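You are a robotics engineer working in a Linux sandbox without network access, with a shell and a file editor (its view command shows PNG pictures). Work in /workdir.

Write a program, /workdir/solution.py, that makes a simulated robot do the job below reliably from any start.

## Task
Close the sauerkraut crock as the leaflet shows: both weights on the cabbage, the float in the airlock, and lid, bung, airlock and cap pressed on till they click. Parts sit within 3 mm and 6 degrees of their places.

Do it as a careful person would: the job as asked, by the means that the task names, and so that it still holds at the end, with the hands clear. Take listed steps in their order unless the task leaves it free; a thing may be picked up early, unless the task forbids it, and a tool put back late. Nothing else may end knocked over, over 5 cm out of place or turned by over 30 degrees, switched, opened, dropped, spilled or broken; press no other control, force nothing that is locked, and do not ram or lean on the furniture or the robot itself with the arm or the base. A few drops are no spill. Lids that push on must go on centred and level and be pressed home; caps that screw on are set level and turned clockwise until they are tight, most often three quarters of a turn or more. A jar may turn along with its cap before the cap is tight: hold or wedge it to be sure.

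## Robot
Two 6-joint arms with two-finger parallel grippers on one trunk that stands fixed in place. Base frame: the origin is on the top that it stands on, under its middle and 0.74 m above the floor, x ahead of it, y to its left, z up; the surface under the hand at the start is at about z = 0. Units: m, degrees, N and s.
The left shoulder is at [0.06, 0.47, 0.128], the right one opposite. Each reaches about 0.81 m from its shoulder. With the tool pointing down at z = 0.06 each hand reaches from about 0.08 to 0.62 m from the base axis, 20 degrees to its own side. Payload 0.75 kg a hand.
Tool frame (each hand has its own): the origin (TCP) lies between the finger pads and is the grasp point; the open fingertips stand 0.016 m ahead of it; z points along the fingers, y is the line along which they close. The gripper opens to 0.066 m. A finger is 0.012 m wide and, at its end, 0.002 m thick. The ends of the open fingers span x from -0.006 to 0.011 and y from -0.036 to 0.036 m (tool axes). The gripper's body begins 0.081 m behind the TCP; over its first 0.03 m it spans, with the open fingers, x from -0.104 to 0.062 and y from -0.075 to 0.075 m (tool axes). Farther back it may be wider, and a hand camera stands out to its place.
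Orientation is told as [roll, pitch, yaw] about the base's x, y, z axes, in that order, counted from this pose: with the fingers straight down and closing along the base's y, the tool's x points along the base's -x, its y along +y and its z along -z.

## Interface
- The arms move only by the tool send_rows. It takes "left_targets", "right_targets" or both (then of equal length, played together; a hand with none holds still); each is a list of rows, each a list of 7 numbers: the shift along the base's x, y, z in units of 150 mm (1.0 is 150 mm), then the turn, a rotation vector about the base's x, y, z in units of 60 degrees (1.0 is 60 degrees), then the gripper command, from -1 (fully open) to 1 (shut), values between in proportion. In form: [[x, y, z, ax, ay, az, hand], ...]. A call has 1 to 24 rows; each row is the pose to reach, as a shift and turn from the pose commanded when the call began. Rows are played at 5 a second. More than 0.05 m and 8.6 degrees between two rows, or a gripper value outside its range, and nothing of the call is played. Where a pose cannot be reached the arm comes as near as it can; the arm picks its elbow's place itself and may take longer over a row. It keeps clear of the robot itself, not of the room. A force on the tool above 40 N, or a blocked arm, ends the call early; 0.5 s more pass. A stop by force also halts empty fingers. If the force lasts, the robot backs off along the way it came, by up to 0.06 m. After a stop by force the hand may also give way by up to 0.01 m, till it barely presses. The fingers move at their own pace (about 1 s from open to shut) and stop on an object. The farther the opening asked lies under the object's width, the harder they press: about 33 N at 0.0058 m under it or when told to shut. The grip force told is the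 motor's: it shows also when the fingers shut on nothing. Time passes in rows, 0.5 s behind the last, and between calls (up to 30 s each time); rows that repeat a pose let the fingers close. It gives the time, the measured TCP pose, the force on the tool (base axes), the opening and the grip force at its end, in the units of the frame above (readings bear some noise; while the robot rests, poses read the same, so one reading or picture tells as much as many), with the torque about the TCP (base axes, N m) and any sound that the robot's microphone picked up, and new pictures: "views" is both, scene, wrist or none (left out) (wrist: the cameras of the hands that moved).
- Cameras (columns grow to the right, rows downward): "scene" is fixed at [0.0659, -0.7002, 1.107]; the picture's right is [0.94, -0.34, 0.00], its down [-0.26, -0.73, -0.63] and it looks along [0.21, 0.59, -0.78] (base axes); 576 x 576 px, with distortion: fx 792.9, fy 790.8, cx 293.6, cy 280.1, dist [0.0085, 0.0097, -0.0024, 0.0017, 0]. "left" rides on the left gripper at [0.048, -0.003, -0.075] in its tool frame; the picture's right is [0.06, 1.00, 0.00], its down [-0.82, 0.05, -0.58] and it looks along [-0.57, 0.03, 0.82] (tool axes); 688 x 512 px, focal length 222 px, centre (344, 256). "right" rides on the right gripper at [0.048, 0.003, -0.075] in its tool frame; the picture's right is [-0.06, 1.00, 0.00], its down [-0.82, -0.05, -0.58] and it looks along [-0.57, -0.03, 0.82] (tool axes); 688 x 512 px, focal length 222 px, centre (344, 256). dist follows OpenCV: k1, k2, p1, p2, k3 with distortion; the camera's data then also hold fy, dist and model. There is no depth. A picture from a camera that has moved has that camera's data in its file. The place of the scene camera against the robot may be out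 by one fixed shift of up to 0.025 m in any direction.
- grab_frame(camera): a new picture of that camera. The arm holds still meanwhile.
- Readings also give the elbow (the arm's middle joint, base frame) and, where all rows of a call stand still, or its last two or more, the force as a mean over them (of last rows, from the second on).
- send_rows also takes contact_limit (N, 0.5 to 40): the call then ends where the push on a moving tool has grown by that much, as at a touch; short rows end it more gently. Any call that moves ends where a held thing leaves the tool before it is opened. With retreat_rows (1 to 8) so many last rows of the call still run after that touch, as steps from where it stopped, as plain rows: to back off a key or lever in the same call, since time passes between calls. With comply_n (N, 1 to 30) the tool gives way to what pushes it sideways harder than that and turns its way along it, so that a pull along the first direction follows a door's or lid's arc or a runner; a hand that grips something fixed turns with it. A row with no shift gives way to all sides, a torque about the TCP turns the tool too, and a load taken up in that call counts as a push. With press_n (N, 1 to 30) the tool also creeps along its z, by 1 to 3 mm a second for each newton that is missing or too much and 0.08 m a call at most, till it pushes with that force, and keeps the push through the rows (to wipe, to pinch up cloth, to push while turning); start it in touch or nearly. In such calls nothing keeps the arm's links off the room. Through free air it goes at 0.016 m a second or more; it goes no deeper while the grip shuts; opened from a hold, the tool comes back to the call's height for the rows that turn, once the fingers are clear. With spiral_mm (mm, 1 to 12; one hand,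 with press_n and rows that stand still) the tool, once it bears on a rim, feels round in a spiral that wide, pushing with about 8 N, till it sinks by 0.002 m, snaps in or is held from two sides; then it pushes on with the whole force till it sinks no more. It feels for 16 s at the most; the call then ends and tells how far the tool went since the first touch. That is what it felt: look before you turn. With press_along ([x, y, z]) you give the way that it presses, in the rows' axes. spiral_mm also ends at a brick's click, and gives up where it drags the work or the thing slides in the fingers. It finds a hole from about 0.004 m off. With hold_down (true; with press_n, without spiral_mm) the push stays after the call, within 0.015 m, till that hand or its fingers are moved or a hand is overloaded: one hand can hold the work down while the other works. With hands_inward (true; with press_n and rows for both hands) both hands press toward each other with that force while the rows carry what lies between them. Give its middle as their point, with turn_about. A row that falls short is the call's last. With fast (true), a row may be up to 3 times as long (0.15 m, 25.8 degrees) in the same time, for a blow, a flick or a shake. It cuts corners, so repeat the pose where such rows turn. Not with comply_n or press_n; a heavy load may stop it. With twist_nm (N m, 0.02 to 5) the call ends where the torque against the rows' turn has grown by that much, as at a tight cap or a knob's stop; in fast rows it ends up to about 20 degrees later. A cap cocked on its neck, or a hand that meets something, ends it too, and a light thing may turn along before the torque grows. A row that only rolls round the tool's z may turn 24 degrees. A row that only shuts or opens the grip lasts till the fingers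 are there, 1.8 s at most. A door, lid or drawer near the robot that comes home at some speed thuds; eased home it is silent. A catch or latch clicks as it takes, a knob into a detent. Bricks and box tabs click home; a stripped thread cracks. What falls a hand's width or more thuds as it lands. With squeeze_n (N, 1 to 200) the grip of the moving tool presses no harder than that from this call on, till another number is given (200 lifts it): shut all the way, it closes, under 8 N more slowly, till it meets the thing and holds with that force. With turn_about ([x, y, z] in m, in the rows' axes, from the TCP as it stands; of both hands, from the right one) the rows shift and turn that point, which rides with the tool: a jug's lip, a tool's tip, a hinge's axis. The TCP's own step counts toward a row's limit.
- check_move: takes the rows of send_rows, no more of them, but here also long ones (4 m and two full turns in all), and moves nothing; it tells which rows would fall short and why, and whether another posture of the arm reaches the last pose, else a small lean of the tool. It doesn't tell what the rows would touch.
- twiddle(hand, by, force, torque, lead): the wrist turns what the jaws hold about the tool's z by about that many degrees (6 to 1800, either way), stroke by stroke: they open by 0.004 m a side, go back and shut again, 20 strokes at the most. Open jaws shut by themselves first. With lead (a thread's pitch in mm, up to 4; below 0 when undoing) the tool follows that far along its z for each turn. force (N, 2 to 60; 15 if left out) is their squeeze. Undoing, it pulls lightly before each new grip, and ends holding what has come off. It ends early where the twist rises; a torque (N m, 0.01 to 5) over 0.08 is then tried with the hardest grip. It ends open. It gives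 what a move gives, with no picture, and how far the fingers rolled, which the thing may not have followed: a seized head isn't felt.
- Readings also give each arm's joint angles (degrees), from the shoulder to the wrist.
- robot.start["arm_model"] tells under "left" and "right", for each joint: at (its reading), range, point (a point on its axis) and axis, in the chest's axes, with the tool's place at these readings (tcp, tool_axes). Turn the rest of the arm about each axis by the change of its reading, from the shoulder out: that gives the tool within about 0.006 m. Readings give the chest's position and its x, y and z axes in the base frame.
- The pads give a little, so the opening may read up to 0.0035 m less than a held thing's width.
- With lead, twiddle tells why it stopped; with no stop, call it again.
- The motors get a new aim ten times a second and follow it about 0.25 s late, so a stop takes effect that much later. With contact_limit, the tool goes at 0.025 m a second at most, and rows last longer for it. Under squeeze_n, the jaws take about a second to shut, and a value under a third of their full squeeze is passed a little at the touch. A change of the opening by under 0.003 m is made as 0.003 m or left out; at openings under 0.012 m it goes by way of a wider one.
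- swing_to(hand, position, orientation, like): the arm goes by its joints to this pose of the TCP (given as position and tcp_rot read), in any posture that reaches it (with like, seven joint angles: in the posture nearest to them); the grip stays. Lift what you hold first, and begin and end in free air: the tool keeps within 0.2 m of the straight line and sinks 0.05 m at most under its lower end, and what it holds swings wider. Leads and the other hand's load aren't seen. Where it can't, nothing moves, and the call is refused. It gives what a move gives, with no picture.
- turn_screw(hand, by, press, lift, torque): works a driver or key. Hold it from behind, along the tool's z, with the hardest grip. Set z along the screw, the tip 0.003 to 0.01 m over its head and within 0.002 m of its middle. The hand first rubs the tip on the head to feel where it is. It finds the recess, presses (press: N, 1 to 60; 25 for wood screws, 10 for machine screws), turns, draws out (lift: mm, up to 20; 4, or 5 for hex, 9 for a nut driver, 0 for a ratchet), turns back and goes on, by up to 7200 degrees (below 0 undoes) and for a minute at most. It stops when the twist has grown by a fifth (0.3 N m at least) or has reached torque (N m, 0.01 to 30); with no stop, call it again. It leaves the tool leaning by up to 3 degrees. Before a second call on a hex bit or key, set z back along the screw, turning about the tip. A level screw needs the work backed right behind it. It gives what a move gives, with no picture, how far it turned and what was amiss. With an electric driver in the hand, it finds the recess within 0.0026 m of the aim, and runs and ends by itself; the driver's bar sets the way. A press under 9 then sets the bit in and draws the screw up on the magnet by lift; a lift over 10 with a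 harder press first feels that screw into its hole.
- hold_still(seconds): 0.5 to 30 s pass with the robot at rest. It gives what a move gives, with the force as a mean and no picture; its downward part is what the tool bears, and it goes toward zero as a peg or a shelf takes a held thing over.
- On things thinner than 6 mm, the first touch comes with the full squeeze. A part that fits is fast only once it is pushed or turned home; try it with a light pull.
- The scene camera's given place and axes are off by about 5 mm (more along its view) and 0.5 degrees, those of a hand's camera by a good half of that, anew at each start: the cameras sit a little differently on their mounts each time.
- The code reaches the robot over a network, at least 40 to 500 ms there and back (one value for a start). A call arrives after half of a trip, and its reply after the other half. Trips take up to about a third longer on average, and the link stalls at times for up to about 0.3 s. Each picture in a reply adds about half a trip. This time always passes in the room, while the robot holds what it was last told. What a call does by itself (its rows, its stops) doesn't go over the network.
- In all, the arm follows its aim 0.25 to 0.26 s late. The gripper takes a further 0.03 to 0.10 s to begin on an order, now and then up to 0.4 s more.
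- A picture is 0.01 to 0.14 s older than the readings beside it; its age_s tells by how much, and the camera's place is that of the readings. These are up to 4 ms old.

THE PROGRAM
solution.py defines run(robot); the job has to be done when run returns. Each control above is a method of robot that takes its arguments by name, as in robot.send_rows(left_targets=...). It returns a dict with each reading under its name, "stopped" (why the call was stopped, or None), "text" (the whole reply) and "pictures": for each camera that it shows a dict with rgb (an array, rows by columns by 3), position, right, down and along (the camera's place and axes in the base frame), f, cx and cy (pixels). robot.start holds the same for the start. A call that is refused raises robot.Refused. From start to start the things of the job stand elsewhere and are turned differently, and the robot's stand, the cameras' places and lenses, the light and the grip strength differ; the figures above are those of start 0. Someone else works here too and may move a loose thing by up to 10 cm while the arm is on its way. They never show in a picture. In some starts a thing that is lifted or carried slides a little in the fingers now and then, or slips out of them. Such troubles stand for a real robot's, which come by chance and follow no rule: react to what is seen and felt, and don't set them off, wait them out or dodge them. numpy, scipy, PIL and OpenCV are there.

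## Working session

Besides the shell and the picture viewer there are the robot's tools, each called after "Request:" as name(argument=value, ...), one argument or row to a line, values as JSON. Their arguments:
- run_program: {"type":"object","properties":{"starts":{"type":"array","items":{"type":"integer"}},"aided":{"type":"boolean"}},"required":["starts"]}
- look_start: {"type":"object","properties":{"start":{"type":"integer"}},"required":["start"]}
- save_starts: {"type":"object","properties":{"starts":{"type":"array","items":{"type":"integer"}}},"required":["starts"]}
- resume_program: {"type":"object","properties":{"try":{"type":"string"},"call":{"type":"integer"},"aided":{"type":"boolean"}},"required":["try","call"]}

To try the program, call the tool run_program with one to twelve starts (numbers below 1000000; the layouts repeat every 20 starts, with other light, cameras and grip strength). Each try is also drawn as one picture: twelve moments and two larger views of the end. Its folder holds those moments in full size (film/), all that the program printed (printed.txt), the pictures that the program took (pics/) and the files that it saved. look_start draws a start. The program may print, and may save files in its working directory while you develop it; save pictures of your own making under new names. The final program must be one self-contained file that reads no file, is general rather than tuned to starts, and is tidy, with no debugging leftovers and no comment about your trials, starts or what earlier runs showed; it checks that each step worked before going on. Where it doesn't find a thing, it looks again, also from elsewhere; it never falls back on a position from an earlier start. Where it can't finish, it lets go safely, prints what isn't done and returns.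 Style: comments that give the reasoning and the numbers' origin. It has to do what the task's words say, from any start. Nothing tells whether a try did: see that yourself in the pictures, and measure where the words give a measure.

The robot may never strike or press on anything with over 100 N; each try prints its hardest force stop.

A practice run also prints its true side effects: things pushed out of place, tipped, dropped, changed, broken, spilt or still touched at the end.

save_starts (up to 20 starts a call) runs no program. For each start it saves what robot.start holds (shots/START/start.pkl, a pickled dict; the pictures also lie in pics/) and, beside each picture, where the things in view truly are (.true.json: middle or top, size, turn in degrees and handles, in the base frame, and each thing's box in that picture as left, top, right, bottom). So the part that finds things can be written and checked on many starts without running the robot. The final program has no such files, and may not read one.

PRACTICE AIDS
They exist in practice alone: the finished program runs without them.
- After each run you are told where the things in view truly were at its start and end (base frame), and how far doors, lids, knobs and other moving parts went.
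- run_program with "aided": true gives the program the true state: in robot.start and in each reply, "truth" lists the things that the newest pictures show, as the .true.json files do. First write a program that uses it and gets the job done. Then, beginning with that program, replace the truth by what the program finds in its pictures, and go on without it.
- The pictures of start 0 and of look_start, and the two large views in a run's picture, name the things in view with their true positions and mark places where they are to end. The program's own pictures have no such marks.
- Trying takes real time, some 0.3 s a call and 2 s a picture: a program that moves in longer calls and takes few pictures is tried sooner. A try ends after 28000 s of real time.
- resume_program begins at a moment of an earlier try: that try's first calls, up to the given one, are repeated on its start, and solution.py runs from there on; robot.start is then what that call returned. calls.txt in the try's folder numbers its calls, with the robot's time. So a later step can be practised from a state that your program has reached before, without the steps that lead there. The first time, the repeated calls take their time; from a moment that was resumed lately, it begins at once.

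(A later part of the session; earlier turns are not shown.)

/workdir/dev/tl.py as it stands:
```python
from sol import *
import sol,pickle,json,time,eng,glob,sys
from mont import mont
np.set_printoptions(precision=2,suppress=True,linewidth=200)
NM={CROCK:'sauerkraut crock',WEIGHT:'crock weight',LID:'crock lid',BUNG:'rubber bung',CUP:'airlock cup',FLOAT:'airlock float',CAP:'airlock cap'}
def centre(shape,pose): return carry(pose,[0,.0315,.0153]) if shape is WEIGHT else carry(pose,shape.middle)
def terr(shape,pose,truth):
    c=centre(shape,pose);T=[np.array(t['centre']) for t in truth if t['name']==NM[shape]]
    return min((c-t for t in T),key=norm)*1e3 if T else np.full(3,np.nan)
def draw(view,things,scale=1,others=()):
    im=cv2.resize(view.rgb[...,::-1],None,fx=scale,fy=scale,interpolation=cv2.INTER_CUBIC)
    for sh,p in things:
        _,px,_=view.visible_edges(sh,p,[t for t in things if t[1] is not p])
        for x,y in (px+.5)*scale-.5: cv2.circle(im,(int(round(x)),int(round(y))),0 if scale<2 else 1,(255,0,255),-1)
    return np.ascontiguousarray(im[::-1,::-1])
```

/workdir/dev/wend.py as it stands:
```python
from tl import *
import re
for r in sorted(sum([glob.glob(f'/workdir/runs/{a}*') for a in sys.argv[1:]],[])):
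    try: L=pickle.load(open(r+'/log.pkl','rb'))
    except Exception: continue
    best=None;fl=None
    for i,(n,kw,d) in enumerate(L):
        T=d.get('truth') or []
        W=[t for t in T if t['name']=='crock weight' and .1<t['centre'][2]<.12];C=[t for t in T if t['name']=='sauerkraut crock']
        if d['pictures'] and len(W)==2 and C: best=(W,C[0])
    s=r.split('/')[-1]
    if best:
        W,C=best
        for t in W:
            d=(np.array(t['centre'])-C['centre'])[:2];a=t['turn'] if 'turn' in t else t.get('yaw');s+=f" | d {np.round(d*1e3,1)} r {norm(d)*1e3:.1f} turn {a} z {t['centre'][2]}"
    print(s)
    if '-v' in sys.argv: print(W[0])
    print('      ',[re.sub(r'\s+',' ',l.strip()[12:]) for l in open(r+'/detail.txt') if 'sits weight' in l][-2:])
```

Request:
run_program(
  starts=[406,407,408,409,410,411,412,413,414,417,418,419],
  aided=true,
)

```text
start 406: the program ran to its end; ended at 692 s after 333 calls; force stops 0; side effects: none; picture: runs/032_start406/film.png
truly, at the start (base frame, m): sauerkraut crock middle [0.197, -0.115, 0.068], turned 8.0 degrees; crock weight middle [0.262, 0.123, 0.016], turned -159.0 degrees; crock weight middle [0.396, 0.298, 0.016], turned 32.0 degrees; airlock float middle [0.216, 0.296, 0.018], turned -71.0 degrees; crock lid middle [0.504, -0.1, 0.018], turned -88.0 degrees; rubber bung middle [0.41, 0.147, 0.013], turned 26.0 degrees; airlock cup middle [0.351, -0.008, 0.019], turned 129.0 degrees; airlock cap middle [0.262, -0.404, 0.008], turned 9.0 degrees; leaflet middle [0.591, 0.225, 0.133], turned -93.0 degrees; mason jar middle [0.6, -0.39, 0.063], turned -99.0 degrees
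truly, at the end (base frame, m): sauerkraut crock middle [0.197, -0.115, 0.068], turned 8.0 degrees; airlock float middle [0.197, -0.115, 0.207], turned 128.0 degrees; crock lid middle [0.197, -0.115, 0.145], turned -58.0 degrees; rubber bung middle [0.197, -0.115, 0.162], turned -113.0 degrees; airlock cup middle [0.197, -0.115, 0.192], turned -121.0 degrees; airlock cap middle [0.197, -0.115, 0.226], turned 78.0 degrees; mason jar middle [0.6, -0.39, 0.063], turned -99.0 degrees; mason jar middle [0.612, -0.5, 0.063], turned -88.0 degrees; canning jar middle [0.6, -0.62, 0.083], turned -77.0 degrees; leaflet middle [0.591, 0.225, 0.133], turned -93.0 degrees
Setback: the weight doesn't go all the way in
The crock is closed.
END MB 198 cpu 39 t 691.8 calls 334

start 407: the program ran to its end; ended at 579 s after 315 calls; force stops 0; side effects: none; picture: runs/032_start407/film.png
truly, at the start (base frame, m): sauerkraut crock middle [0.25, -0.009, 0.068], turned 88.0 degrees; crock weight middle [0.091, 0.176, 0.016], turned 110.0 degrees; crock weight middle [0.247, 0.158, 0.016], turned -89.0 degrees; airlock float middle [0.313, 0.348, 0.018], turned 78.0 degrees; crock lid middle [0.127, -0.258, 0.018], turned 152.0 degrees; rubber bung middle [0.404, 0.103, 0.013], turned -37.0 degrees; airlock cup middle [0.49, -0.147, 0.019], turned 9.0 degrees; airlock cap middle [0.3, -0.357, 0.008], turned 121.0 degrees; leaflet middle [0.565, 0.197, 0.133], turned -86.0 degrees; mason jar middle [0.6, -0.39, 0.063], turned -99.0 degrees; mason jar middle [0.612, -0.5, 0.063], turned -88.0 degrees
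truly, at the end (base frame, m): sauerkraut crock middle [0.25, -0.009, 0.068], turned 88.0 degrees; airlock float middle [0.249, -0.009, 0.207], turned 38.0 degrees; crock lid middle [0.25, -0.009, 0.145], turned 154.0 degrees; rubber bung middle [0.25, -0.009, 0.162], turned -57.0 degrees; airlock cup middle [0.25, -0.009, 0.192], turned -117.0 degrees; airlock cap middle [0.25, -0.009, 0.226], turned 151.0 degrees; mason jar middle [0.6, -0.39, 0.063], turned -99.0 degrees; mason jar middle [0.612, -0.5, 0.063], turned -88.0 degrees; canning jar middle [0.6, -0.62, 0.083], turned -77.0 degrees; leaflet middle [0.565, 0.197, 0.133], turned -86.0 degrees
The crock is closed.
END MB 199 cpu 37 t 578.8 calls 316

start 408: the program ran to its end; ended at 798 s after 375 calls; force stops 0; side effects: none; picture: runs/032_start408/film.png
truly, at the start (base frame, m): sauerkraut crock middle [0.384, 0.288, 0.068], turned 9.0 degrees; crock weight middle [0.404, 0.476, 0.016], turned -137.0 degrees; crock weight middle [0.422, 0.037, 0.016], turned 179.0 degrees; airlock float middle [0.186, 0.329, 0.018], turned 172.0 degrees; crock lid middle [0.271, -0.227, 0.018], turned 114.0 degrees; rubber bung middle [0.31, 0.11, 0.013], turned 156.0 degrees; airlock cup middle [0.649, -0.094, 0.019], turned -128.0 degrees; airlock cap middle [0.482, -0.25, 0.008], turned -82.0 degrees; leaflet middle [0.661, 0.323, 0.133], turned -92.0 degrees
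truly, at the end (base frame, m): sauerkraut crock middle [0.384, 0.288, 0.068], turned 9.0 degrees; crock lid middle [0.384, 0.288, 0.145], turned 54.0 degrees; rubber bung middle [0.384, 0.288, 0.162], turned 177.0 degrees; airlock cup middle [0.384, 0.288, 0.192], turned 170.0 degrees; airlock cap middle [0.384, 0.288, 0.226], turned 140.0 degrees; leaflet middle [0.661, 0.323, 0.133], turned -92.0 degrees; canning jar middle [0.7, -0.52, 0.083], turned -77.0 degrees
aside airlock
aside cap
The crock is closed.
END MB 211 cpu 48 t 798.0 calls 376

start 409: the program ran to its end; ended at 634 s after 351 calls; force stops 0; side effects: none; picture: runs/032_start409/film.png
truly, at the start (base frame, m): sauerkraut crock middle [0.342, 0.058, 0.068], turned -137.0 degrees; crock weight middle [0.422, 0.485, 0.016], turned 19.0 degrees; crock weight middle [0.433, 0.272, 0.016], turned 138.0 degrees; airlock float middle [0.243, 0.302, 0.018], turned 48.0 degrees; crock lid middle [0.205, -0.252, 0.018], turned -166.0 degrees; rubber bung middle [0.3, 0.303, 0.013], turned 153.0 degrees; airlock cup middle [0.544, -0.005, 0.019], turned 177.0 degrees; airlock cap middle [0.478, -0.235, 0.008], turned -173.0 degrees
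truly, at the end (base frame, m): sauerkraut crock middle [0.342, 0.058, 0.068], turned -137.0 degrees; airlock float middle [0.342, 0.059, 0.207], turned 38.0 degrees; crock lid middle [0.342, 0.058, 0.145], turned 43.0 degrees; rubber bung middle [0.342, 0.058, 0.162], turned 124.0 degrees; airlock cup middle [0.342, 0.058, 0.192], turned 164.0 degrees; airlock cap middle [0.342, 0.058, 0.226], turned 107.0 degrees; canning jar middle [0.7, -0.52, 0.083], turned -77.0 degrees; leaflet middle [0.709, 0.335, 0.133], turned -89.0 degrees
Setback: the weight isn't where it was
aside airlock
The crock is closed.
END MB 204 cpu 47 t 633.7 calls 352

start 410: the program ran to its end; ended at 572 s after 312 calls; force stops 0; side effects: none; picture: runs/032_start410/film.png
truly, at the start (base frame, m): sauerkraut crock middle [0.266, 0.075, 0.068], turned 145.0 degrees; crock weight middle [0.175, 0.305, 0.016], turned -144.0 degrees; crock weight middle [0.398, 0.267, 0.016], turned 142.0 degrees; airlock float middle [0.459, 0.384, 0.018], turned -153.0 degrees; crock lid middle [0.223, -0.205, 0.018], turned -164.0 degrees; rubber bung middle [0.395, 0.412, 0.013], turned 153.0 degrees; airlock cup middle [0.504, 0.038, 0.019], turned 60.0 degrees; airlock cap middle [0.474, -0.21, 0.008], turned 110.0 degrees; leaflet middle [0.615, 0.376, 0.133], turned -91.0 degrees
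truly, at the end (base frame, m): sauerkraut crock middle [0.266, 0.075, 0.068], turned 145.0 degrees; airlock float middle [0.264, 0.074, 0.207], turned 162.0 degrees; crock lid middle [0.266, 0.075, 0.145], turned -154.0 degrees; rubber bung middle [0.266, 0.075, 0.162], turned 114.0 degrees; airlock cup middle [0.266, 0.075, 0.192], turned -118.0 degrees; airlock cap middle [0.266, 0.075, 0.226], turned 150.0 degrees; leaflet middle [0.615, 0.376, 0.133], turned -91.0 degrees; canning jar middle [0.65, -0.52, 0.083], turned -77.0 degrees; mason jar middle [0.662, -0.4, 0.063], turned -88.0 degrees; mason jar middle [0.65, -0.29, 0.063], turned -99.0 degrees
The crock is closed.
END MB 198 cpu 36 t 572.4 calls 313

start 411: the program ran to its end; ended at 593 s after 337 calls; force stops 0; side effects: none; picture: runs/032_start411/film.png
truly, at the start (base frame, m): sauerkraut crock middle [0.31, -0.018, 0.068], turned -110.0 degrees; crock weight middle [0.267, 0.32, 0.016], turned -46.0 degrees; crock weight middle [0.397, 0.183, 0.016], turned 85.0 degrees; airlock float middle [0.546, 0.096, 0.018], turned 75.0 degrees; crock lid middle [0.286, -0.238, 0.018], turned -178.0 degrees; rubber bung middle [0.402, 0.483, 0.013], turned 152.0 degrees; airlock cup middle [0.681, -0.159, 0.019], turned 68.0 degrees; airlock cap middle [0.424, -0.185, 0.008], turned 15.0 degrees; leaflet middle [0.684, 0.322, 0.133], turned -89.0 degrees
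truly, at the end (base frame, m): sauerkraut crock middle [0.31, -0.018, 0.068], turned -110.0 degrees; airlock float middle [0.309, -0.018, 0.207], turned 43.0 degrees; crock lid middle [0.31, -0.018, 0.145], turned -166.0 degrees; rubber bung middle [0.31, -0.018, 0.162], turned 82.0 degrees; airlock cup middle [0.31, -0.018, 0.192], turned -166.0 degrees; airlock cap middle [0.31, -0.018, 0.226], turned 16.0 degrees; leaflet middle [0.684, 0.322, 0.133], turned -89.0 degrees; canning jar middle [0.7, -0.52, 0.083], turned -77.0 degrees
aside airlock
The crock is closed.
END MB 197 cpu 44 t 593.0 calls 338

start 412: the program ran to its end; ended at 553 s after 326 calls; force stops 0; side effects: none; picture: runs/032_start412/film.png
truly, at the start (base frame, m): sauerkraut crock middle [0.292, -0.023, 0.068], turned -146.0 degrees; crock weight middle [0.33, 0.489, 0.016], turned 134.0 degrees; crock weight middle [0.334, 0.156, 0.016], turned 1.0 degrees; airlock float middle [0.277, 0.24, 0.018], turned 54.0 degrees; crock lid middle [0.359, -0.287, 0.018], turned -162.0 degrees; rubber bung middle [0.168, 0.226, 0.013], turned -88.0 degrees; airlock cup middle [0.604, -0.077, 0.019], turned 32.0 degrees; airlock cap middle [0.54, -0.238, 0.008], turned -66.0 degrees; leaflet middle [0.602, 0.244, 0.133], turned -100.0 degrees; mason jar middle [0.65, -0.29, 0.063], turned -99.0 degrees
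truly, at the end (base frame, m): sauerkraut crock middle [0.292, -0.023, 0.068], turned -146.0 degrees; airlock float middle [0.292, -0.023, 0.207], turned -106.0 degrees; crock lid middle [0.292, -0.023, 0.145], turned -127.0 degrees; rubber bung middle [0.292, -0.023, 0.162], turned -106.0 degrees; airlock cup middle [0.292, -0.023, 0.192], turned -110.0 degrees; airlock cap middle [0.292, -0.023, 0.226], turned -28.0 degrees; canning jar middle [0.65, -0.52, 0.083], turned -77.0 degrees; leaflet middle [0.602, 0.244, 0.133], turned -100.0 degrees; mason jar middle [0.662, -0.4, 0.063], turned -88.0 degrees; mason jar middle [0.65, -0.29, 0.063], turned -99.0 degrees
Setback: the bung isn't where it was
The crock is closed.
END MB 218 cpu 39 t 552.7 calls 327

start 413: the program ran to its end; ended at 578 s after 329 calls; force stops 0; side effects: none; picture: runs/032_start413/film.png
truly, at the start (base frame, m): sauerkraut crock middle [0.22, -0.06, 0.068], turned -90.0 degrees; crock weight middle [0.081, 0.132, 0.016], turned -70.0 degrees; crock weight middle [0.258, 0.114, 0.016], turned -30.0 degrees; airlock float middle [0.065, 0.306, 0.018], turned -50.0 degrees; crock lid middle [0.298, -0.463, 0.018], turned -44.0 degrees; rubber bung middle [0.211, 0.254, 0.013], turned 100.0 degrees; airlock cup middle [0.095, -0.118, 0.019], turned 83.0 degrees; airlock cap middle [0.372, -0.035, 0.008], turned -136.0 degrees; mason jar middle [0.55, -0.39, 0.063], turned -99.0 degrees; leaflet middle [0.531, 0.193, 0.133], turned -88.0 degrees; mason jar middle [0.562, -0.5, 0.063], turned -88.0 degrees; canning jar middle [0.55, -0.62, 0.083], turned -77.0 degrees
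truly, at the end (base frame, m): sauerkraut crock middle [0.22, -0.06, 0.068], turned -90.0 degrees; airlock float middle [0.22, -0.06, 0.207], turned 102.0 degrees; crock lid middle [0.22, -0.06, 0.145], turned 17.0 degrees; rubber bung middle [0.22, -0.06, 0.162], turned -68.0 degrees; airlock cup middle [0.22, -0.06, 0.192], turned -121.0 degrees; airlock cap middle [0.22, -0.06, 0.226], turned -103.0 degrees; mason jar middle [0.55, -0.39, 0.063], turned -99.0 degrees; mason jar middle [0.562, -0.5, 0.063], turned -88.0 degrees; canning jar middle [0.55, -0.62, 0.083], turned -77.0 degrees; leaflet middle [0.531, 0.193, 0.133], turned -88.0 degrees
The crock is closed.
END MB 198 cpu 35 t 577.5 calls 330

start 414: the program ran to its end; ended at 776 s after 404 calls; force stops 0; side effects: none; picture: runs/032_start414/film.png
truly, at the start (base frame, m): sauerkraut crock middle [0.182, -0.097, 0.068], turned -19.0 degrees; crock weight middle [0.366, -0.053, 0.016], turned 20.0 degrees; crock weight middle [0.396, 0.081, 0.016], turned -100.0 degrees; airlock float middle [0.093, 0.229, 0.018], turned 139.0 degrees; crock lid middle [0.293, -0.337, 0.018], turned 53.0 degrees; rubber bung middle [0.243, 0.126, 0.013], turned 48.0 degrees; airlock cup middle [0.517, -0.256, 0.019], turned -90.0 degrees; mason jar middle [0.6, -0.39, 0.063], turned -99.0 degrees; mason jar middle [0.612, -0.5, 0.063], turned -88.0 degrees; canning jar middle [0.6, -0.62, 0.083], turned -77.0 degrees; leaflet middle [0.57, 0.139, 0.133], turned -89.0 degrees
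truly, at the end (base frame, m): sauerkraut crock middle [0.182, -0.097, 0.068], turned -19.0 degrees; crock lid middle [0.182, -0.097, 0.145], turned 102.0 degrees; rubber bung middle [0.182, -0.097, 0.162], turned 49.0 degrees; airlock cup middle [0.182, -0.097, 0.192], turned -156.0 degrees; airlock cap middle [0.182, -0.097, 0.226], turned -14.0 degrees; mason jar middle [0.6, -0.39, 0.063], turned -99.0 degrees; mason jar middle [0.612, -0.5, 0.063], turned -88.0 degrees; canning jar middle [0.6, -0.62, 0.083], turned -77.0 degrees; leaflet middle [0.574, 0.144, 0.133], turned -88.0 degrees
push bung
Setback: the airlock isn't where it was
Setback: the right arm was stopped: stopped in row 9 (right hand): the held thing left the tool; the commanded
aside airlock
The crock is closed.
END MB 256 cpu 71 t 776.0 calls 405

start 417: the program ran to its end; ended at 603 s after 325 calls; force stops 0; side effects: none; picture: runs/032_start417/film.png
truly, at the start (base frame, m): sauerkraut crock middle [0.478, -0.013, 0.068], turned -19.0 degrees; crock weight middle [0.178, 0.296, 0.016], turned -121.0 degrees; crock weight middle [0.225, 0.461, 0.016], turned 108.0 degrees; airlock float middle [0.277, 0.185, 0.018], turned 140.0 degrees; crock lid middle [0.206, -0.224, 0.018], turned -100.0 degrees; rubber bung middle [0.325, 0.363, 0.013], turned 177.0 degrees; airlock cup middle [0.245, -0.034, 0.019], turned 130.0 degrees; airlock cap middle [0.456, -0.19, 0.008], turned -120.0 degrees; leaflet middle [0.528, 0.406, 0.133], turned -85.0 degrees; mason jar middle [0.6, -0.29, 0.063], turned -99.0 degrees; mason jar middle [0.612, -0.4, 0.063], turned -88.0 degrees
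truly, at the end (base frame, m): sauerkraut crock middle [0.478, -0.013, 0.068], turned -19.0 degrees; crock lid middle [0.478, -0.013, 0.145], turned 90.0 degrees; rubber bung middle [0.478, -0.013, 0.162], turned 6.0 degrees; airlock cup middle [0.478, -0.013, 0.192], turned -137.0 degrees; airlock cap middle [0.478, -0.013, 0.226], turned 160.0 degrees; leaflet middle [0.528, 0.406, 0.133], turned -85.0 degrees; canning jar middle [0.6, -0.52, 0.083], turned -77.0 degrees; mason jar middle [0.612, -0.4, 0.063], turned -88.0 degrees; mason jar middle [0.6, -0.29, 0.063], turned -99.0 degrees
The crock is closed.
END MB 198 cpu 34 t 603.0 calls 326

start 418: the program ran to its end; ended at 713 s after 371 calls; force stops 0; side effects: none; picture: runs/032_start418/film.png
truly, at the start (base frame, m): sauerkraut crock middle [0.414, 0.117, 0.068], turned -14.0 degrees; crock weight middle [0.188, 0.153, 0.016], turned 126.0 degrees; crock weight middle [0.375, 0.315, 0.016], turned 37.0 degrees; airlock float middle [0.511, 0.379, 0.018], turned -77.0 degrees; crock lid middle [0.362, -0.13, 0.018], turned 159.0 degrees; rubber bung middle [0.398, 0.465, 0.013], turned -126.0 degrees; airlock cup middle [0.588, 0.031, 0.019], turned 69.0 degrees; airlock cap middle [0.555, -0.124, 0.008], turned 139.0 degrees
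truly, at the end (base frame, m): sauerkraut crock middle [0.414, 0.117, 0.068], turned -14.0 degrees; crock lid middle [0.414, 0.117, 0.145], turned 170.0 degrees; rubber bung middle [0.414, 0.117, 0.162], turned -166.0 degrees; airlock cup middle [0.414, 0.117, 0.192], turned 117.0 degrees; airlock cap middle [0.414, 0.117, 0.226], turned 171.0 degrees; leaflet middle [0.68, 0.353, 0.133], turned -85.0 degrees; canning jar middle [0.7, -0.47, 0.083], turned -77.0 degrees
aside airlock
aside cap
The crock is closed.
END MB 200 cpu 47 t 713.2 calls 372

start 419: the program ran to its end; ended at 632 s after 345 calls; force stops 0; side effects: none; picture: runs/032_start419/film.png
truly, at the start (base frame, m): sauerkraut crock middle [0.359, -0.086, 0.068], turned 178.0 degrees; crock weight middle [0.307, 0.186, 0.016], turned 15.0 degrees; crock weight middle [0.318, 0.377, 0.016], turned 97.0 degrees; airlock float middle [0.475, 0.044, 0.018], turned 157.0 degrees; crock lid middle [0.332, -0.366, 0.018], turned 175.0 degrees; rubber bung middle [0.512, 0.288, 0.013], turned 81.0 degrees; airlock cup middle [0.613, -0.219, 0.019], turned 136.0 degrees; airlock cap middle [0.546, -0.35, 0.008], turned -137.0 degrees; leaflet middle [0.684, 0.18, 0.133], turned -91.0 degrees
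truly, at the end (base frame, m): sauerkraut crock middle [0.359, -0.085, 0.068], turned 178.0 degrees; airlock float middle [0.36, -0.086, 0.207], turned -160.0 degrees; crock lid middle [0.359, -0.085, 0.145], turned -154.0 degrees; rubber bung middle [0.359, -0.085, 0.162], turned 140.0 degrees; airlock cup middle [0.359, -0.085, 0.192], turned -104.0 degrees; airlock cap middle [0.359, -0.085, 0.226], turned -118.0 degrees
aside airlock
The crock is closed.
END MB 198 cpu 44 t 631.7 calls 346
```

```bash
cd /workdir/dev; ls; ls ../runs | tail -15; python w10.py 032 2>&1 | tail -40; python wend.py 032 2>&1 | tail -20
```

```text
a1.py
a2.py
a3.py
build.sh
c1.py
c2.py
c3.py
d1.py
d2.py
d3.py
d4.py
e1.py
e2.py
e3.py
e4.py
e5.py
e6.py
e7.py
e8.py
ed.py
eng.py
f1.py
f2.py
h1.py
h2.py
h3.py
hh.py
j1.py
j2.py
j3.py
j4.py
k1.py
k2.py
k3.py
k4.py
k5.py
k6.py
k7.py
k8.py
kin.py
kin0.py
lf.py
lg.sh
m1.py
m2.py
m3.py
m4.py
m5.py
m6.py
mont.py
ov.py
p1.py
plot.py
r1.py
r2.py
r3.py
replay.py
rp2.py
s1.py
s2.py
sn.py
sol.py
src
src_v1
src_v2
src_v3
src_v4
src_v5
src_v6
src_v7
sv.py
t1.py
t2.py
t3.py
t4.py
t5.py
t6.py
t7.py
t8.py
tl.py
u1.py
u10.py
u11.py
u12.py
u2.py
u3.py
u4.py
u5.py
u6.py
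u7.py
u8.py
u9.py
unused.py
v1.py
v2.py
v3.py
v4.py
v5.py
v6.py
v7.py
w1.py
w10.py
w2.py
w3.py
w4.py
w5.py
w6.py
w7.py
w8.py
w9.py
w_drop.py
w_e3.py
w_e4.py
w_e5.py
w_e6.py
w_log.py
wend.py
wl.py
wl2.py
wt.py
xlib.py
xlib2.py
z1.py
z2.py
S05
S06
S07
S08
S09
S10
S11
S12
S13
S14
S15
S16
S17
S18
S19
032_start406 Fmax 28 insert weight: lower#2 3.3
032_start407 Fmax 26 
032_start408 Fmax 25 [162] bung sup 0.61
032_start409 Fmax 26 [37] weight sup None; [176] bung sup 0.63
032_start410 Fmax 29 
032_start411 Fmax 28 
032_start412 Fmax 28 [157] bung sup None; [186] bung sup 0.62; [284] float sup 0.63
032_start413 Fmax 24 insert cap: lower#2 8.3
032_start414 Fmax 35 == push bung; [204] airlock sup None
032_start417 Fmax 29 [281] float sup 0.62
032_start418 Fmax 25 [155] bung sup 0.62
032_start419 Fmax 23 
032_start408 | d [31.  0.] r 31.0 turn -90.0 z 0.114 | d [-33.  -1.] r 33.0 turn 90.0 z 0.114
       ['True [ 0. -1.6 -0.1]mm [ -0. 0.1 -89.9]deg', 'True [-0.9 -0.9 -0.3]mm [-0.1 -0. 90.2]deg']
032_start409 | d [30. 11.] r 32.0 turn -70.0 z 0.114 | d [-29. -11.] r 31.0 turn 110.0 z 0.114
       ['True [-0.1 -0.7 -0.3]mm [ -0. -0. 110.3]deg', 'True [-0.4 -0.3 -0.3]mm [ -0.1 0.1 -69.8]deg']
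032_start410 | d [ 20. -24.] r 31.2 turn -139.0 z 0.114 | d [-21.  24.] r 31.9 turn 41.0 z 0.114
       ['True [ 0.4 0. -0.2]mm [ 0. -0.1 40.4]deg', 'True [-1.6 -1. -0.1]mm [ -0.1 0. -139.7]deg']
032_start411 | d [29. 11.] r 31.0 turn -70.0 z 0.114 | d [-30. -10.] r 31.6 turn 110.0 z 0.114
       ['True [ 0.4 -0. -0.3]mm [ 0.1 0. 110. ]deg', 'True [-0.7 -0.1 -0.3]mm [ -0.1 0.1 -69.6]deg']
032_start412 | d [-27. -15.] r 30.9 turn 120.0 z 0.114 | d [27. 17.] r 31.9 turn -59.0 z 0.114
       ['True [ 0.3 0.3 -0.3]mm [ -0. 0. 120.4]deg', 'True [-0.3 0.6 -0.2]mm [ 0.1 0.2 -59.2]deg']
032_start413 | d [-17. -27.] r 31.9 turn 150.0 z 0.114 | d [16. 27.] r 31.4 turn -30.0 z 0.114
       ['True [-0.8 -1.2 -0.2]mm [ -0.1 0. -30. ]deg', 'True [-1.4 0.8 -0.2]mm [ -0.1 0. 150.1]deg']
032_start414 | d [-30.  10.] r 31.6 turn 70.0 z 0.114 | d [ 30. -11.] r 32.0 turn -110.0 z 0.114
       ['True [-0.5 -1.1 -0.3]mm [-0. -0.1 69.7]deg', 'True [-0. -0.1 -0.2]mm [ -0. 0.2 -110.2]deg']
032_start417 | d [-27. -16.] r 31.4 turn 120.0 z 0.114 | d [27. 18.] r 32.4 turn -60.0 z 0.114
       ['True [ 0.3 -0.2 -0.3]mm [ -0.1 0. 120.4]deg', 'True [-1.5 2.1 -0.3]mm [ -0. -0. -59.9]deg']
032_start418 | d [-16. -28.] r 32.2 turn 151.0 z 0.114 | d [15. 28.] r 31.8 turn -30.0 z 0.114
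       ['True [-0.3 -0. -0.4]mm [ 0.2 -0. 150.4]deg', 'True [ 0.2 0.9 -0.2]mm [ 0.1 0.1 -29.9]deg']
032_start419 | d [-30. -12.] r 32.3 turn 110.0 z 0.114 | d [30. 10.] r 31.6 turn -71.0 z 0.114
       ['True [ 0.3 -0.7 -0.2]mm [ -0.2 -0. 110.5]deg', 'True [-0.2 0.1 -0.1]mm [ -0.2 -0. -69.9]deg']
```

```bash
cd /workdir/runs; cat 032_start414/printed.txt; echo; head -c 14000 032_start414/detail.txt
```

```text
push bung
Setback: the airlock isn't where it was
Setback: the right arm was stopped: stopped in row 9 (right hand): the held thing left the tool; the commanded
aside airlock
The crock is closed.
END MB 256 cpu 71 t 776.0 calls 405

survey cpu 18 87.1
   crock [179. -96.  68.] 12 err[-3.4  1.2 -0.5] tilt 0.2/0
   lid [ 290. -336.   18.] 12 err[-2.8  1.2  0.4] tilt 0.2/0
   weight [365. -57.   8.] 11 err[-2.9  1.3 -0.5] tilt 0.1/0
   weight [387.  84.   8.] 11 err[-3.7  2.5 -0.7] tilt 0.1/0
   cap [ 510. -124.    8.] 6 err[-2.5  2.2  0. ] tilt 0.2/0
   bung [240. 128.  13.] 11 err[-3.4  1.8 -0.3] tilt 0.2/0
   float [ 88. 230.  18.] 5 err[-4.8  1.3 -0.4] tilt 0.1/0
   airlock [ 514. -254.   18.] 10 err[-3.3  1.7 -0.7] tilt 90.1/90
   left dq [-0.77, -0.01, 0.01, 3.01, 1.26, 0.96] sd [0.17, 0.1, 0.14, 0.04, 0.09, 0.4] mount [-0.7  0.3 -0.9]mm [0.  0.1 0. ]deg base [-0.7 -0.9 -0.1] 1.0
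   right dq [-0.15, -0.01, -0.45, 0.9, 1.44, -2.71] sd [0.17, 0.08, 0.12, 0.02, 0.09, 0.4] mount [-0.2  0.8 -0.3]mm [-0.2 -0.  -0. ]deg base [ 0.6  0.9 -1.3] 1.0
== take weight right  0.9 lean 0 at [365. -57.   8.] to [179. -96.  98.]
[35] t112 look r gap 27.0 | weight err[-2.8  1.4 -0.6] tilt 0.1/0 sup 1.0
[37] t114 look r gap 27.0 | weight err[-2.8  1.4 -0.6] tilt 0.1/0 sup 1.0
   lower 0.9 from [ 0.4  0.2 31.2] via [ 0.1  0.  21.8] [-0.  -0.3 13.2] [-0.1 -0.1  4. ] [0.2 0.1 0.9] ang [-0.1  0.2 -0.3] F[1.4 2.  2.6]
[45] t125 look r gap 13.6 | held weight err[-2.1  1.7 -0.7] tilt 0.5/0 sup 1.00 slid [-0.  -0.  -0.2]mm [-0. -0.  0.]deg
== insert weight at 98.0 q [77. 10. 96. -1. 74.  9.] lean 0
[47] t131 look r gap 13.6 | crock err[-3.4  1.2 -0.5] tilt 0.1/0 sup 0.93 | held weight err[-2.9  2.2 -2.3] tilt 0.2/0 sup 0.98 slid [ 0.  -0.  -0.1]mm [-0. -0.  0.]deg
   lower 0.4 from [-0.7 -0.3 34.5] via [-0.8  0.3 28.3] [-1.1  0.1 19.1] [-0.5 -0.5  9.3] [-0.2  0.3  3.7] [-0.3  0.2  0.4] ang [-0.6 -0.1  0.1] F[0.  1.8 0.5]
[53] t138 look r gap 13.6 | crock err[-3.5  1.2 -0.5] tilt 0.1/0 sup 0.97 | held weight err[-3.   1.6 -1.3] tilt 0.6/1 sup 0.96 slid [ 0.1 -0.   0. ]mm [-0. -0. -0.]deg
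   lower -0.8 from [-0.6  0.1 19.6] via [ 0.7 -0.5 10.7] [0.9 0.2 5.6] [0.8 0.1 2.5] [ 0.1 -0.5 -0.8] ang [-0.4 -0.5  0. ] F[0.4 1.3 0.6]
   lower 0.9 from [ 1.9 -1.2 24.1] via [-0.1 -0.1 18. ] [ 0.  -0.  10.4] [-0.  -0.4  4.5] [-0.1  0.7  0.9] ang [-0.1  0.  -0.1] F[0.7 0.3 0.2]
[65] t156 look r gap 66.1 | weight err[-3.5  1.3 -0.9] tilt 0.1/0 sup 0.93
   sits weight True [-0.5 -1.1 -0.3]mm [-0.  -0.1 69.7]deg
== take weight right  1.8 lean 30 at [387.  85.   8.] to [179. -96.  98.]
[68] t163 look r gap 27.0 | weight err[-3.7  2.9 -0.6] tilt 0.1/0 sup 0.94
[70] t165 look r gap 27.0 | weight err[-3.7  2.9 -0.7] tilt 0.1/0 sup 0.9
   lower 0.5 from [-0.2 -0.5 30.1] via [ 0.1 -0.5 20.6] [ 0.4  0.1 12.1] [ 0.3 -0.1  3.5] [-0.5  0.1  0.5] ang [-0.3  0.1 -0. ] F[-0.5 -1.8  1.8]
[78] t176 look r gap 13.6 | held weight err[-3.8  2.8 -0.8] tilt 1.1/0 sup 0.82 slid [-0.1 -0.  -0.1]mm [ 0.1  0.1 -0.1]deg
== insert weight at 98.0 q [ 68.  -8. 122.   0.  36.   0.] lean 29
[80] t180 look r gap 13.6 | crock err[-3.4  1.4 -0.5] tilt 0.1/0 sup 0.94 | held weight err[-3.6  1.8 -1.7] tilt 0.2/1 sup 0.76 slid [-0. -0. -0.]mm [ 0.1  0.  -0.1]deg
   lower 0.6 from [ 1.2 -1.5 35. ] via [-0.4 -0.3 28.7] [-0.4  0.  18.8] [-0.4 -0.1  9.8] [0.1 1.  3.7] [ 0.5 -0.7  0.6] ang [-0.7 -0.2 -0.1] F[0.6 0.6 1.2]
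[86] t188 look r gap 13.6 | crock err[-3.4  1.4 -0.5] tilt 0.1/0 sup 0.94 | held weight err[-3.5  1.4 -1.8] tilt 0.8/1 sup 0.84 slid [ 0.  0. -0.]mm [0.  0.1 0. ]deg
   lower -1.8 from [ 0.5 -1.  19.6] via [ 0.6 -0.7 13.1] [-1.2  0.8  6.6] [-1.3  0.4  2.1] [ 0.4 -0.6 -1.8] ang [-0.3 -0.5  0.1] F[1.2 1.  0.3]
   lower 0.2 from [-1.6  0.1 23.2] via [-0.2  0.4 20. ] [ 0.3 -0.3 13.5] [0.2 0.5 6.6] [ 0.2 -0.5  1.4] [0.4 0.2 0.2] ang [-0.4  0.  -0.1] F[-1.2  2.   1.3]
[99] t207 look r gap 66.1 | weight err[-3.9  1.4 -1. ] tilt 0.2/0 sup 0.91
   sits weight True [-0.  -0.1 -0.2]mm [  -0.     0.2 -110.2]deg
== take lid right  0.3 lean 0 at [ 290. -336.   18.] to [178. -95. 127.]
[102] t214 look r gap 66.1 | lid err[-2.9  1.3  0.3] tilt 0.2/0 sup 0.98
[104] t216 look r gap 66.1 | lid err[-2.9  1.4  0.3] tilt 0.2/0 sup 0.98
   lower -1.0 from [ 0.  -0.9 29.4] via [ 0.3 -0.8 21.3] [-1.1  0.8 12.5] [-0.3  1.1  4.2] [-0.6  0.7  1.2] [ 0.2 -0.1 -1. ] ang [-0.1  0.1  0. ] F[ 0.6 -0.1  3.6]
[113] t228 look r gap 45.2 | held lid err[-2.9  2.   0.3] tilt 0.5/0 sup 0.97 slid [ 0.1  0.  -0. ]mm [ 0.1 -0.2 -0. ]deg
== insert lid at 127.0 q [73.  8. 92. -1. 79. -4.] lean 0
[115] t234 look r gap 45.2 | crock err[-3.4  1.4 -0.5] tilt 0.1/0 sup 0.94 | held lid err[-2.9  1.9  0.7] tilt 0.2/0 sup 0.97 slid [0. 0. 0.]mm [ 0.  0. -0.]deg
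[117] t237 look r gap 45.2 | held lid err[-3.2  2.3  0.4] tilt 0.4/0 sup 0.99 slid [-0. -0.  0.]mm [-0. -0. -0.]deg
   lower -1.6 from [ 0.4  0.6 30.4] via [-0.1 -0.  20.9] [ 0.3  0.2 14.4] [-0.8 -0.7  5.3] [-0.6 -0.   3. ] [-0.6  0.2 -1.6] ang [-0.3  0.   0.1] F[0.7 2.4 1.3]
[123] t244 look r gap 45.2 | held lid err[-3.1  1.8 -0.3] tilt 0.2/0 sup 0.98 slid [0. 0. 0.]mm [-0. -0.  0.]deg
   lower -0.5 from [-0.6  0.2 11.2] via [-0.6  0.   5.1] [ 0.5 -0.1  2.8] [ 0.4  0.3 -0.5] ang [-0.  -0.4  0. ] F[1.1 0.4 1.2]
   lower 1.1 from [0.4 0.3 2. ] via [0.2 0.2 1.2] [-0.4  0.2  1.1] [-0.3  0.4  1.1] ang [-0.  -0.3 -0.1] F[1.5 2.1 8.8]
     press [ 0.   0.  -0.1]mm [-0. -0. -0.]deg F[ 0.5  0.9 11.8] gap 45.2
     press [ 0.  -0.1 -0.2]mm [ 0. -0. -0.]deg F[ 0.9 -0.3 15.6] gap 45.2
     press [ 0.   0.  -0.3]mm [-0. -0. -0.]deg F[ 0.1  0.2 18.3] gap 45.2
  [134] send_rows: None ['heard: snap']
     press [ 0.3 -0.3 -2.1]mm [-0.2  0.   0.1]deg F[ 1.4  0.5 21.9] gap 45.2
     press [ 0.3 -0.3 -2. ]mm [-0.2 -0.1  0.1]deg F[0.7 0.4 7.7] gap 45.2
[139] t268 look r gap 66.1 | crock err[-3.3  1.8 -0.5] tilt 0.1/0 sup 0.97
== take bung right  1.8 lean 23 at [240. 128.  13.] to [179. -95. 149.]
[142] t274 look r gap 60.0 | bung err[-3.5  2.1 -0.2] tilt 0.1/0 sup 0.89
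[144] t276 look r gap 60.0 | bung err[-3.5  2.1 -0.2] tilt 0.1/0 sup 0.84
   lower 0.7 from [-2.5  1.1 29.8] via [-1.4 -0.1 20.7] [-0.7  0.2 11.3] [-0.6  0.2  4.3] [ 0.8 -0.1  0.7] ang [-0.4 -0.9  0.1] F[1.2 1.5 3.3]
[152] t289 look r gap 33.9 | held bung err[-3.4  3.4 -0.8] tilt 0.4/0 sup 0.69 slid [ 0.   0.2 -0.2]mm [-0. -0.  0.]deg
== insert bung at 149.0 q [ 72.  -7. 110.   2.  54.  -7.] lean 22
[154] t294 look r gap 33.9 | crock err[-3.3  1.7 -0.5] tilt 0.1/0 sup 0.93 | held bung err[-2.9  3.1 -0.9] tilt 0.4/0 sup 0.78 slid [0.1 0.1 0. ]mm [ 0. -0. -0.]deg
   lower 0.8 from [-0.3 -0.5 34.1] via [-0.1 -0.5 27.7] [-0.1  0.  19.3] [ 0.5 -0.2  9.3] [ 0.6 -0.2  2.1] [-0.1 -0.1  0.8] ang [-0.3  0.4 -0.2] F[-0.1  0.9  3. ]
[160] t301 look r gap 35.7 | crock err[-3.4  1.7 -0.5] tilt 0.1/0 sup 0.91 | held bung err[-3.9  1.7 -0.6] tilt 0.6/1 sup 0.83 slid [-0.3 -1.   0.8]mm [0. 0. 0.]deg
   lower 0.5 from [-0.5 -1.  20. ] via [-0.2 -0.4 12.6] [0.4 0.1 6.6] [-0.3 -0.2  0.5] ang [-0.2  0.3  0.2] F[-0.4  1.7  3.7]
   lower 2.2 from [-0.3 -0.2  3. ] via [-0.2  0.5  2.3] [-0.1  0.7  2.2] ang [0.2 0.3 0.4] F[-0.2 -2.2 11.6]
     press [ 0.  -0.1 -0.1]mm [ 0.   0.2 -0. ]deg F[-1.9 -1.7 12. ] gap 35.1
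     press [-0.  -0.1 -0.2]mm [ 0.   0.1 -0.1]deg F[-0.5 -1.7 17.9] gap 35.1
     press [-0.  -0.1 -0.2]mm [ 0.   0.1 -0.2]deg F[-1.  -0.6 20.2] gap 35.1
     press [-0.  -0.1 -0.3]mm [ 0.   0.2 -0.3]deg F[-2.  -2.6 21.6] gap 35.1
     press [-0.  -0.1 -0.3]mm [ 0.   0.2 -0.2]deg F[-1.  -0.7 28.6] gap 35.1
     press [-0.  -0.1 -0.3]mm [ 0.   0.2 -0.2]deg F[-1.7 -2.  31.5] gap 35.1
     press [-0.  -0.1 -0.4]mm [ 0.   0.2 -0.2]deg F[-1.6 -1.3 34.9] gap 35.1
     press [ 0.1 -0.1 -0.1]mm [ 0.   0.1 -0.3]deg F[-1.2 -2.6  9.2] gap 35.1
[178] t328 look r gap 66.1 | bung err[-3.5  1.2  0.8] tilt 0.7/0 sup 0.93
   sits bung True [ 0.1 -0.7  1.9]mm [-0.4 -0.6 -0. ]deg
== push bung
[181] t332 look r gap 66.1 | crock err[-3.4  1.7 -0.5] tilt 0.1/0 sup 0.9 | bung err[-3.5  1.2  0.8] tilt 0.8/0 sup 0.97
   lower 1.4 from [ 1.2 -0.2 39.8] via [ 0.6 -0.1 31.3] [ 0.5 -0.5 24.9] [-0.4 -0.2 18.8] [-0.3  0.1 12.4] [-0.7  1.   9.5] [-0.9  0.1  4.6] [-0.   0.2  1.4] [-0.  -0.   1.4] [-0.  -0.   1.4] ang [ 0.6 -0.4 -0.2] F[2.8 7.  5.1]
     press [-0.1 -0.1 -0.1]mm [ 0.2 -0.  -0. ]deg F[0.3 3.8 6.9] gap 22.3
     press [-0.3 -0.6 -0.3]mm [ 0.1 -0.  -0. ]deg F[0.3 1.3 9.8] gap 22.3
     press [-0.5 -0.8 -0.4]mm [ 0.1 -0.1 -0. ]deg F[ 0.5  1.  11.5] gap 22.3
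     press [-0.4 -0.5 -0.4]mm [ 0.2 -0.1 -0. ]deg F[ 1.1  2.7 19. ] gap 22.3
  [196] send_rows: None ['heard: snap']
     press [-0.6 -0.2 -1.1]mm [ 0.1 -0.1 -0. ]deg F[ 1.9  2.7 18.6] gap 22.3
     press [-0.5  0.  -1. ]mm [ 0.  -0.2 -0. ]deg F[1.6 5.  4.7] gap 22.3
[200] t361 look r gap 66.1 | crock err[-3.3  1.6 -0.5] tilt 0.2/0 sup 0.93
== take airlock right  3.7 lean 8 at [ 514. -254.   19.] to [179. -95. 153.]
[204] t374 look r gap 53.9 | airlock err[-82.2 -40.1  -0.1] tilt 90.0/90 sup None
Setback: the airlock isn't where it was
   found [208..233] airlock level [ 593. -211.   18.] err[-3.1  2.7 -0.6] tilt 90.2/90
== take airlock right  4.7 lean 22 at [ 593. -211.   18.] to [ 284. -413.   18.]
[236] t480 look r gap 53.9 | airlock err[-3.1  2.7 -0.5] tilt 90.3/90 sup 0.97
[238] t482 look r gap 53.9 | airlock err[-3.1  2.7 -0.3] tilt 90.2/90 sup 0.94
   lower 0.5 from [ 1.1 -0.5 27.9] via [-0.8  0.2 21.4] [ 0.1  0.5 15.1] [ 0.8 -0.4  6.2] [-0.8 -0.3  0.5] ang [-0.4  0.3 -0. ] F[-2.5 -0.9  2. ]
  [245] send_rows: stopped in row 9 (right hand): the held thing left the tool; the commanded pose is now the measured one []
Setback: the right arm was stopped: stopped in row 9 (right hand): the held thing left the tool; the commanded pose is now the measured one
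   glide miss [-3.4  0.3 15. ]mm [ 1.1 -2.3  0.1]deg F[ 8.9  3.5 -0.6]
   found [250..253] airlock level [ 574. -182.   18.] err[-2.4  2.8 -0.6] tilt 90.0/90
== take airlock right  5.1 lean 15 at [ 574. -182.   18.] to [ 284. -387.   18.]
[256] t528 look r gap 53.9 | airlock err[-2.7  2.5 -0.3] tilt 89.9/90 sup 0.92
[258] t530 look r gap 53.9 | airlock err[-2.8  2.4 -0.1] tilt 89.8/90 sup 0.95
   lower 0.8 from [-3.2 -1.7 23.6] via [ 1.   1.1 18.8] [0.2 0.7 8.2] [-0.4  0.1  2.2] [0.6 0.4 0.8] ang [-0.4  0.1  0.2] F[3.5 0.5 1.4]
[266] t542 look r gap 35.4 | held airlock err[-2.6  2.9  1.6] tilt 88.8/90 sup 0.91 slid [ 0.2 -0.1  0.1]mm [-0.1 -0.2  0. ]deg
== aside airlock
[271] t560 look r gap 35.4 | held airlock err[-2.2  1.9  1.5] tilt 89.8/91 sup 0.92 slid [0.2 0.  0.2]mm [ 0.  -0.5 -0. ]deg
   lower 0.9 from [-0.2 -0.1 31. ] via [-0.4 -0.3 22.8] [-0.8  0.6 13.8] [-0.3 -0.1  4.5] [-0.4 -0.3  2.1] [0.7 0.3 1. ] [0.8 0.3 1. ] [1.1 0.3 0.9] ang [ 0.2 -0.1  0. ] F[-4.6  0.9 16.1]
[282] t577 look r gap 66.1 | airlock err[-2.2  1.7 -0.5] tilt 90.1/90 sup 0.99
== take airlock right  2.5 lean 45 at [ 321. -398.   19.] to [179. -96. 153.]
[287] t592 look r gap 53.9 | airlock err[-2.2  1.6 -0.5] tilt 90.1/90 sup 0.88
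[289] t594 look r gap 53.9 | airlock err[-2.3  1.7 -0.4] tilt 90.0/90 sup 0.87
   lower -0.9 from [-0.2 -0.1 29.7] via [-0.2 -0.8 20.6] [ 0.  -0.6 11.1] [ 0.2 -0.7  3.7] [-0.3 -1.   0.8] [-0.9  0.8 -0.7] [-0.3  0.5 -0.9] ang [ 0.9  0.1 -0.3] F[0.7 0.3 1.7]
[299] t608 look r gap 35.4 | held airlock err[-2.2  1.7  0.8] tilt 89.8/90 sup 0.86 slid [-0.1 -0.3 -0. ]mm [-0.2  0.   0. ]deg
== insert airlock at 152.9 q [ 73. -20. 124.  -4.  30.   7.] lean 45
[302] t618 look r gap 35.4 | crock err[-3.   1.1 -0.6] tilt 0.2/0 sup 0.99 | held airlock err[-3.3  1.9 -0.5] tilt 0.6/1 sup 0.87 slid [ 0.2 -0.  -0.2]mm [ 0.  -0.1  0. ]deg
   lower 0.3 from [ 0.5 -1.5 33. ] via [-0.1 -0.7 25. ] [ 0.3  0.5 20.3] [-0.3 -0.3 11.4] [-0.8  0.2  3.4] [ 0.6 -0.5  0.3] ang [-0.5 -0.  -0.1] F[1.  1.2 3.5]
[308] t626 look r gap 35.4 | crock err[-2.9  1.1 -0.6] tilt 0.2/0 sup 0.87 | held airlock err[-3.4  1.3 -0. ] tilt 0.5/0 sup 0.90 slid [ 0.1  0.1 -0. ]mm [ 0.  -0.1 -0. ]deg
   lower -0.4 from [ 0.9 -0.3 19.5] via [-1.  -0.5 13.2] [-1.   0.6  8.3] [-0.7  0.6  1. ] [ 0.1  0.2 -0.4] ang [-0.4 -0.4  0.2] F[-0.1 -0.2  2.9]
   lower 1.1 from [0.1 0.2 9.6] via [-0.3  0.3  3. ] [-0.3  0.7  1.3] [-0.2  1.   1.2] [0.  1.1 1.1] ang [ 0.1 -0.3  0.1] F[0.  1.3 7.4]
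     press [-0.2 -0.2 -0.1]mm [ 0.3 -0.1 -0. ]deg F[ 0.5  0.9 11.5] gap 35.1
     press [-0.3 -0.4 -0.1]mm [ 0.2 -0.2  0. ]deg F[ 0.5  1.1 15.8] gap 35.1
     press [-0.6 -0.3 -0.2]mm [ 0.3 -0.2  0.2]deg F[-0.2  1.8 19.9] gap 35.1
     press [-0.5 -0.9 -0.3]mm [ 0.   0.1 -0.2]deg F[-1.6 -0.8 18.4] gap 35.1
  [322] send_rows: None ['heard: snap']
     press [-0.7 -0.6 -1.1]mm [-0.1  0.1 -0. ]deg F[-0.2  1.8 27.5] gap 35.1
     press [-0.5 -0.6 -1.1]mm [ 0.1 -0.1 -0.1]deg F[ 0.6 -0.9  8. ] gap 35.1
[327] t654 look r gap 66.1 | crock err[-3.2  0.9 -0.4] tilt 0.1/0 sup 0.95
== take float right  2.7 lean 38 at [ 89. 230.  17.] to [179. -96. 209.]
[330] t661 look r gap 49.9 | float err[-3.9  1.4 -1. ] tilt 0.0/0 sup 0.97
[332] t663 look r gap 49.9 | float err[-3.8  1.4 -1. ] tilt 0.2/0 sup 0.89
   lower -0.1 from [ 0.4 -0.5 28.4] via [-0.   0.4 20.4] [-0.6 -0.2 11.4] [-0.4 -0.   3.6] [-0.8 -0.   1.2] [-0.9 -0.1 -0.1] ang [-0.4 -0.1  0.2] F[0.  1.9 2.7]
[341] t676 look r gap 22.3 | held float err[-3.4  0.9 -0.3] tilt 0.4/0 sup 0.97 slid [0.1 0.1 0. ]mm [ 0.  -0.2 -0. ]deg
== insert float at 209.1 q [ 74. -17. 113.  -5.  47.   8.] lean 37
[343] t682 look r gap 22.3 | crock err[-3.2  0.9 -0.4] tilt 0.2/0 sup 0.96 | held float err[-3.5  1.3 -0.4] tilt 0.6/1 sup 0.99 slid [ 0.   0.2 -1.3]mm [ 0.1 -0.1  0. ]deg
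   lower -1.1 from [ 1.2 -0.9 33.7] via [ 0.4 -0.7 25.8] [ 0.5 -0.2 16.7] [0.1 0.1 8.2] [-0.2  0.1  2.3] [-0.6  0.   1.7] [ 1.1 -0.4 -1. ] [ 0.9 -0.6 -1.1] [ 0.4  0.1 -1.1] ang [ 0.1  0.2 -0.1] F[0.7 5.2 1.2]
[352] t693 look r gap 22.3 | crock err[-3.1  1.1 -0.4] tilt 0.2/0 sup 0.95 | held float err[-3.3  1.5 -0.3] tilt 0.2/1 sup 1.00 slid [-0.   0.1 -0. ]mm [ 0.1 -0.   0. ]deg
   lower -1.5 from [ 0.2  0.2 17.7] via [ 0.3  0.2 12.4] [-0.  -0.8  4.5] [ 0.2 -0.5  2.8] [-1.5  1.1  0.2] [-0.6 -0.7 -1.5] ang [0.3 0.1 0.1] F[-0.9  1.8 -0.4]
   lower 0.5 from [-0.6 -0.7  7.5] via [-0.1  0.8  5.5] [-0.3 -0.   0.5] ang [ 0.7 -0.   0.2] F[0.4 4.3 2.5]
[363] t709 look r gap 66.1 | float err[-2
```

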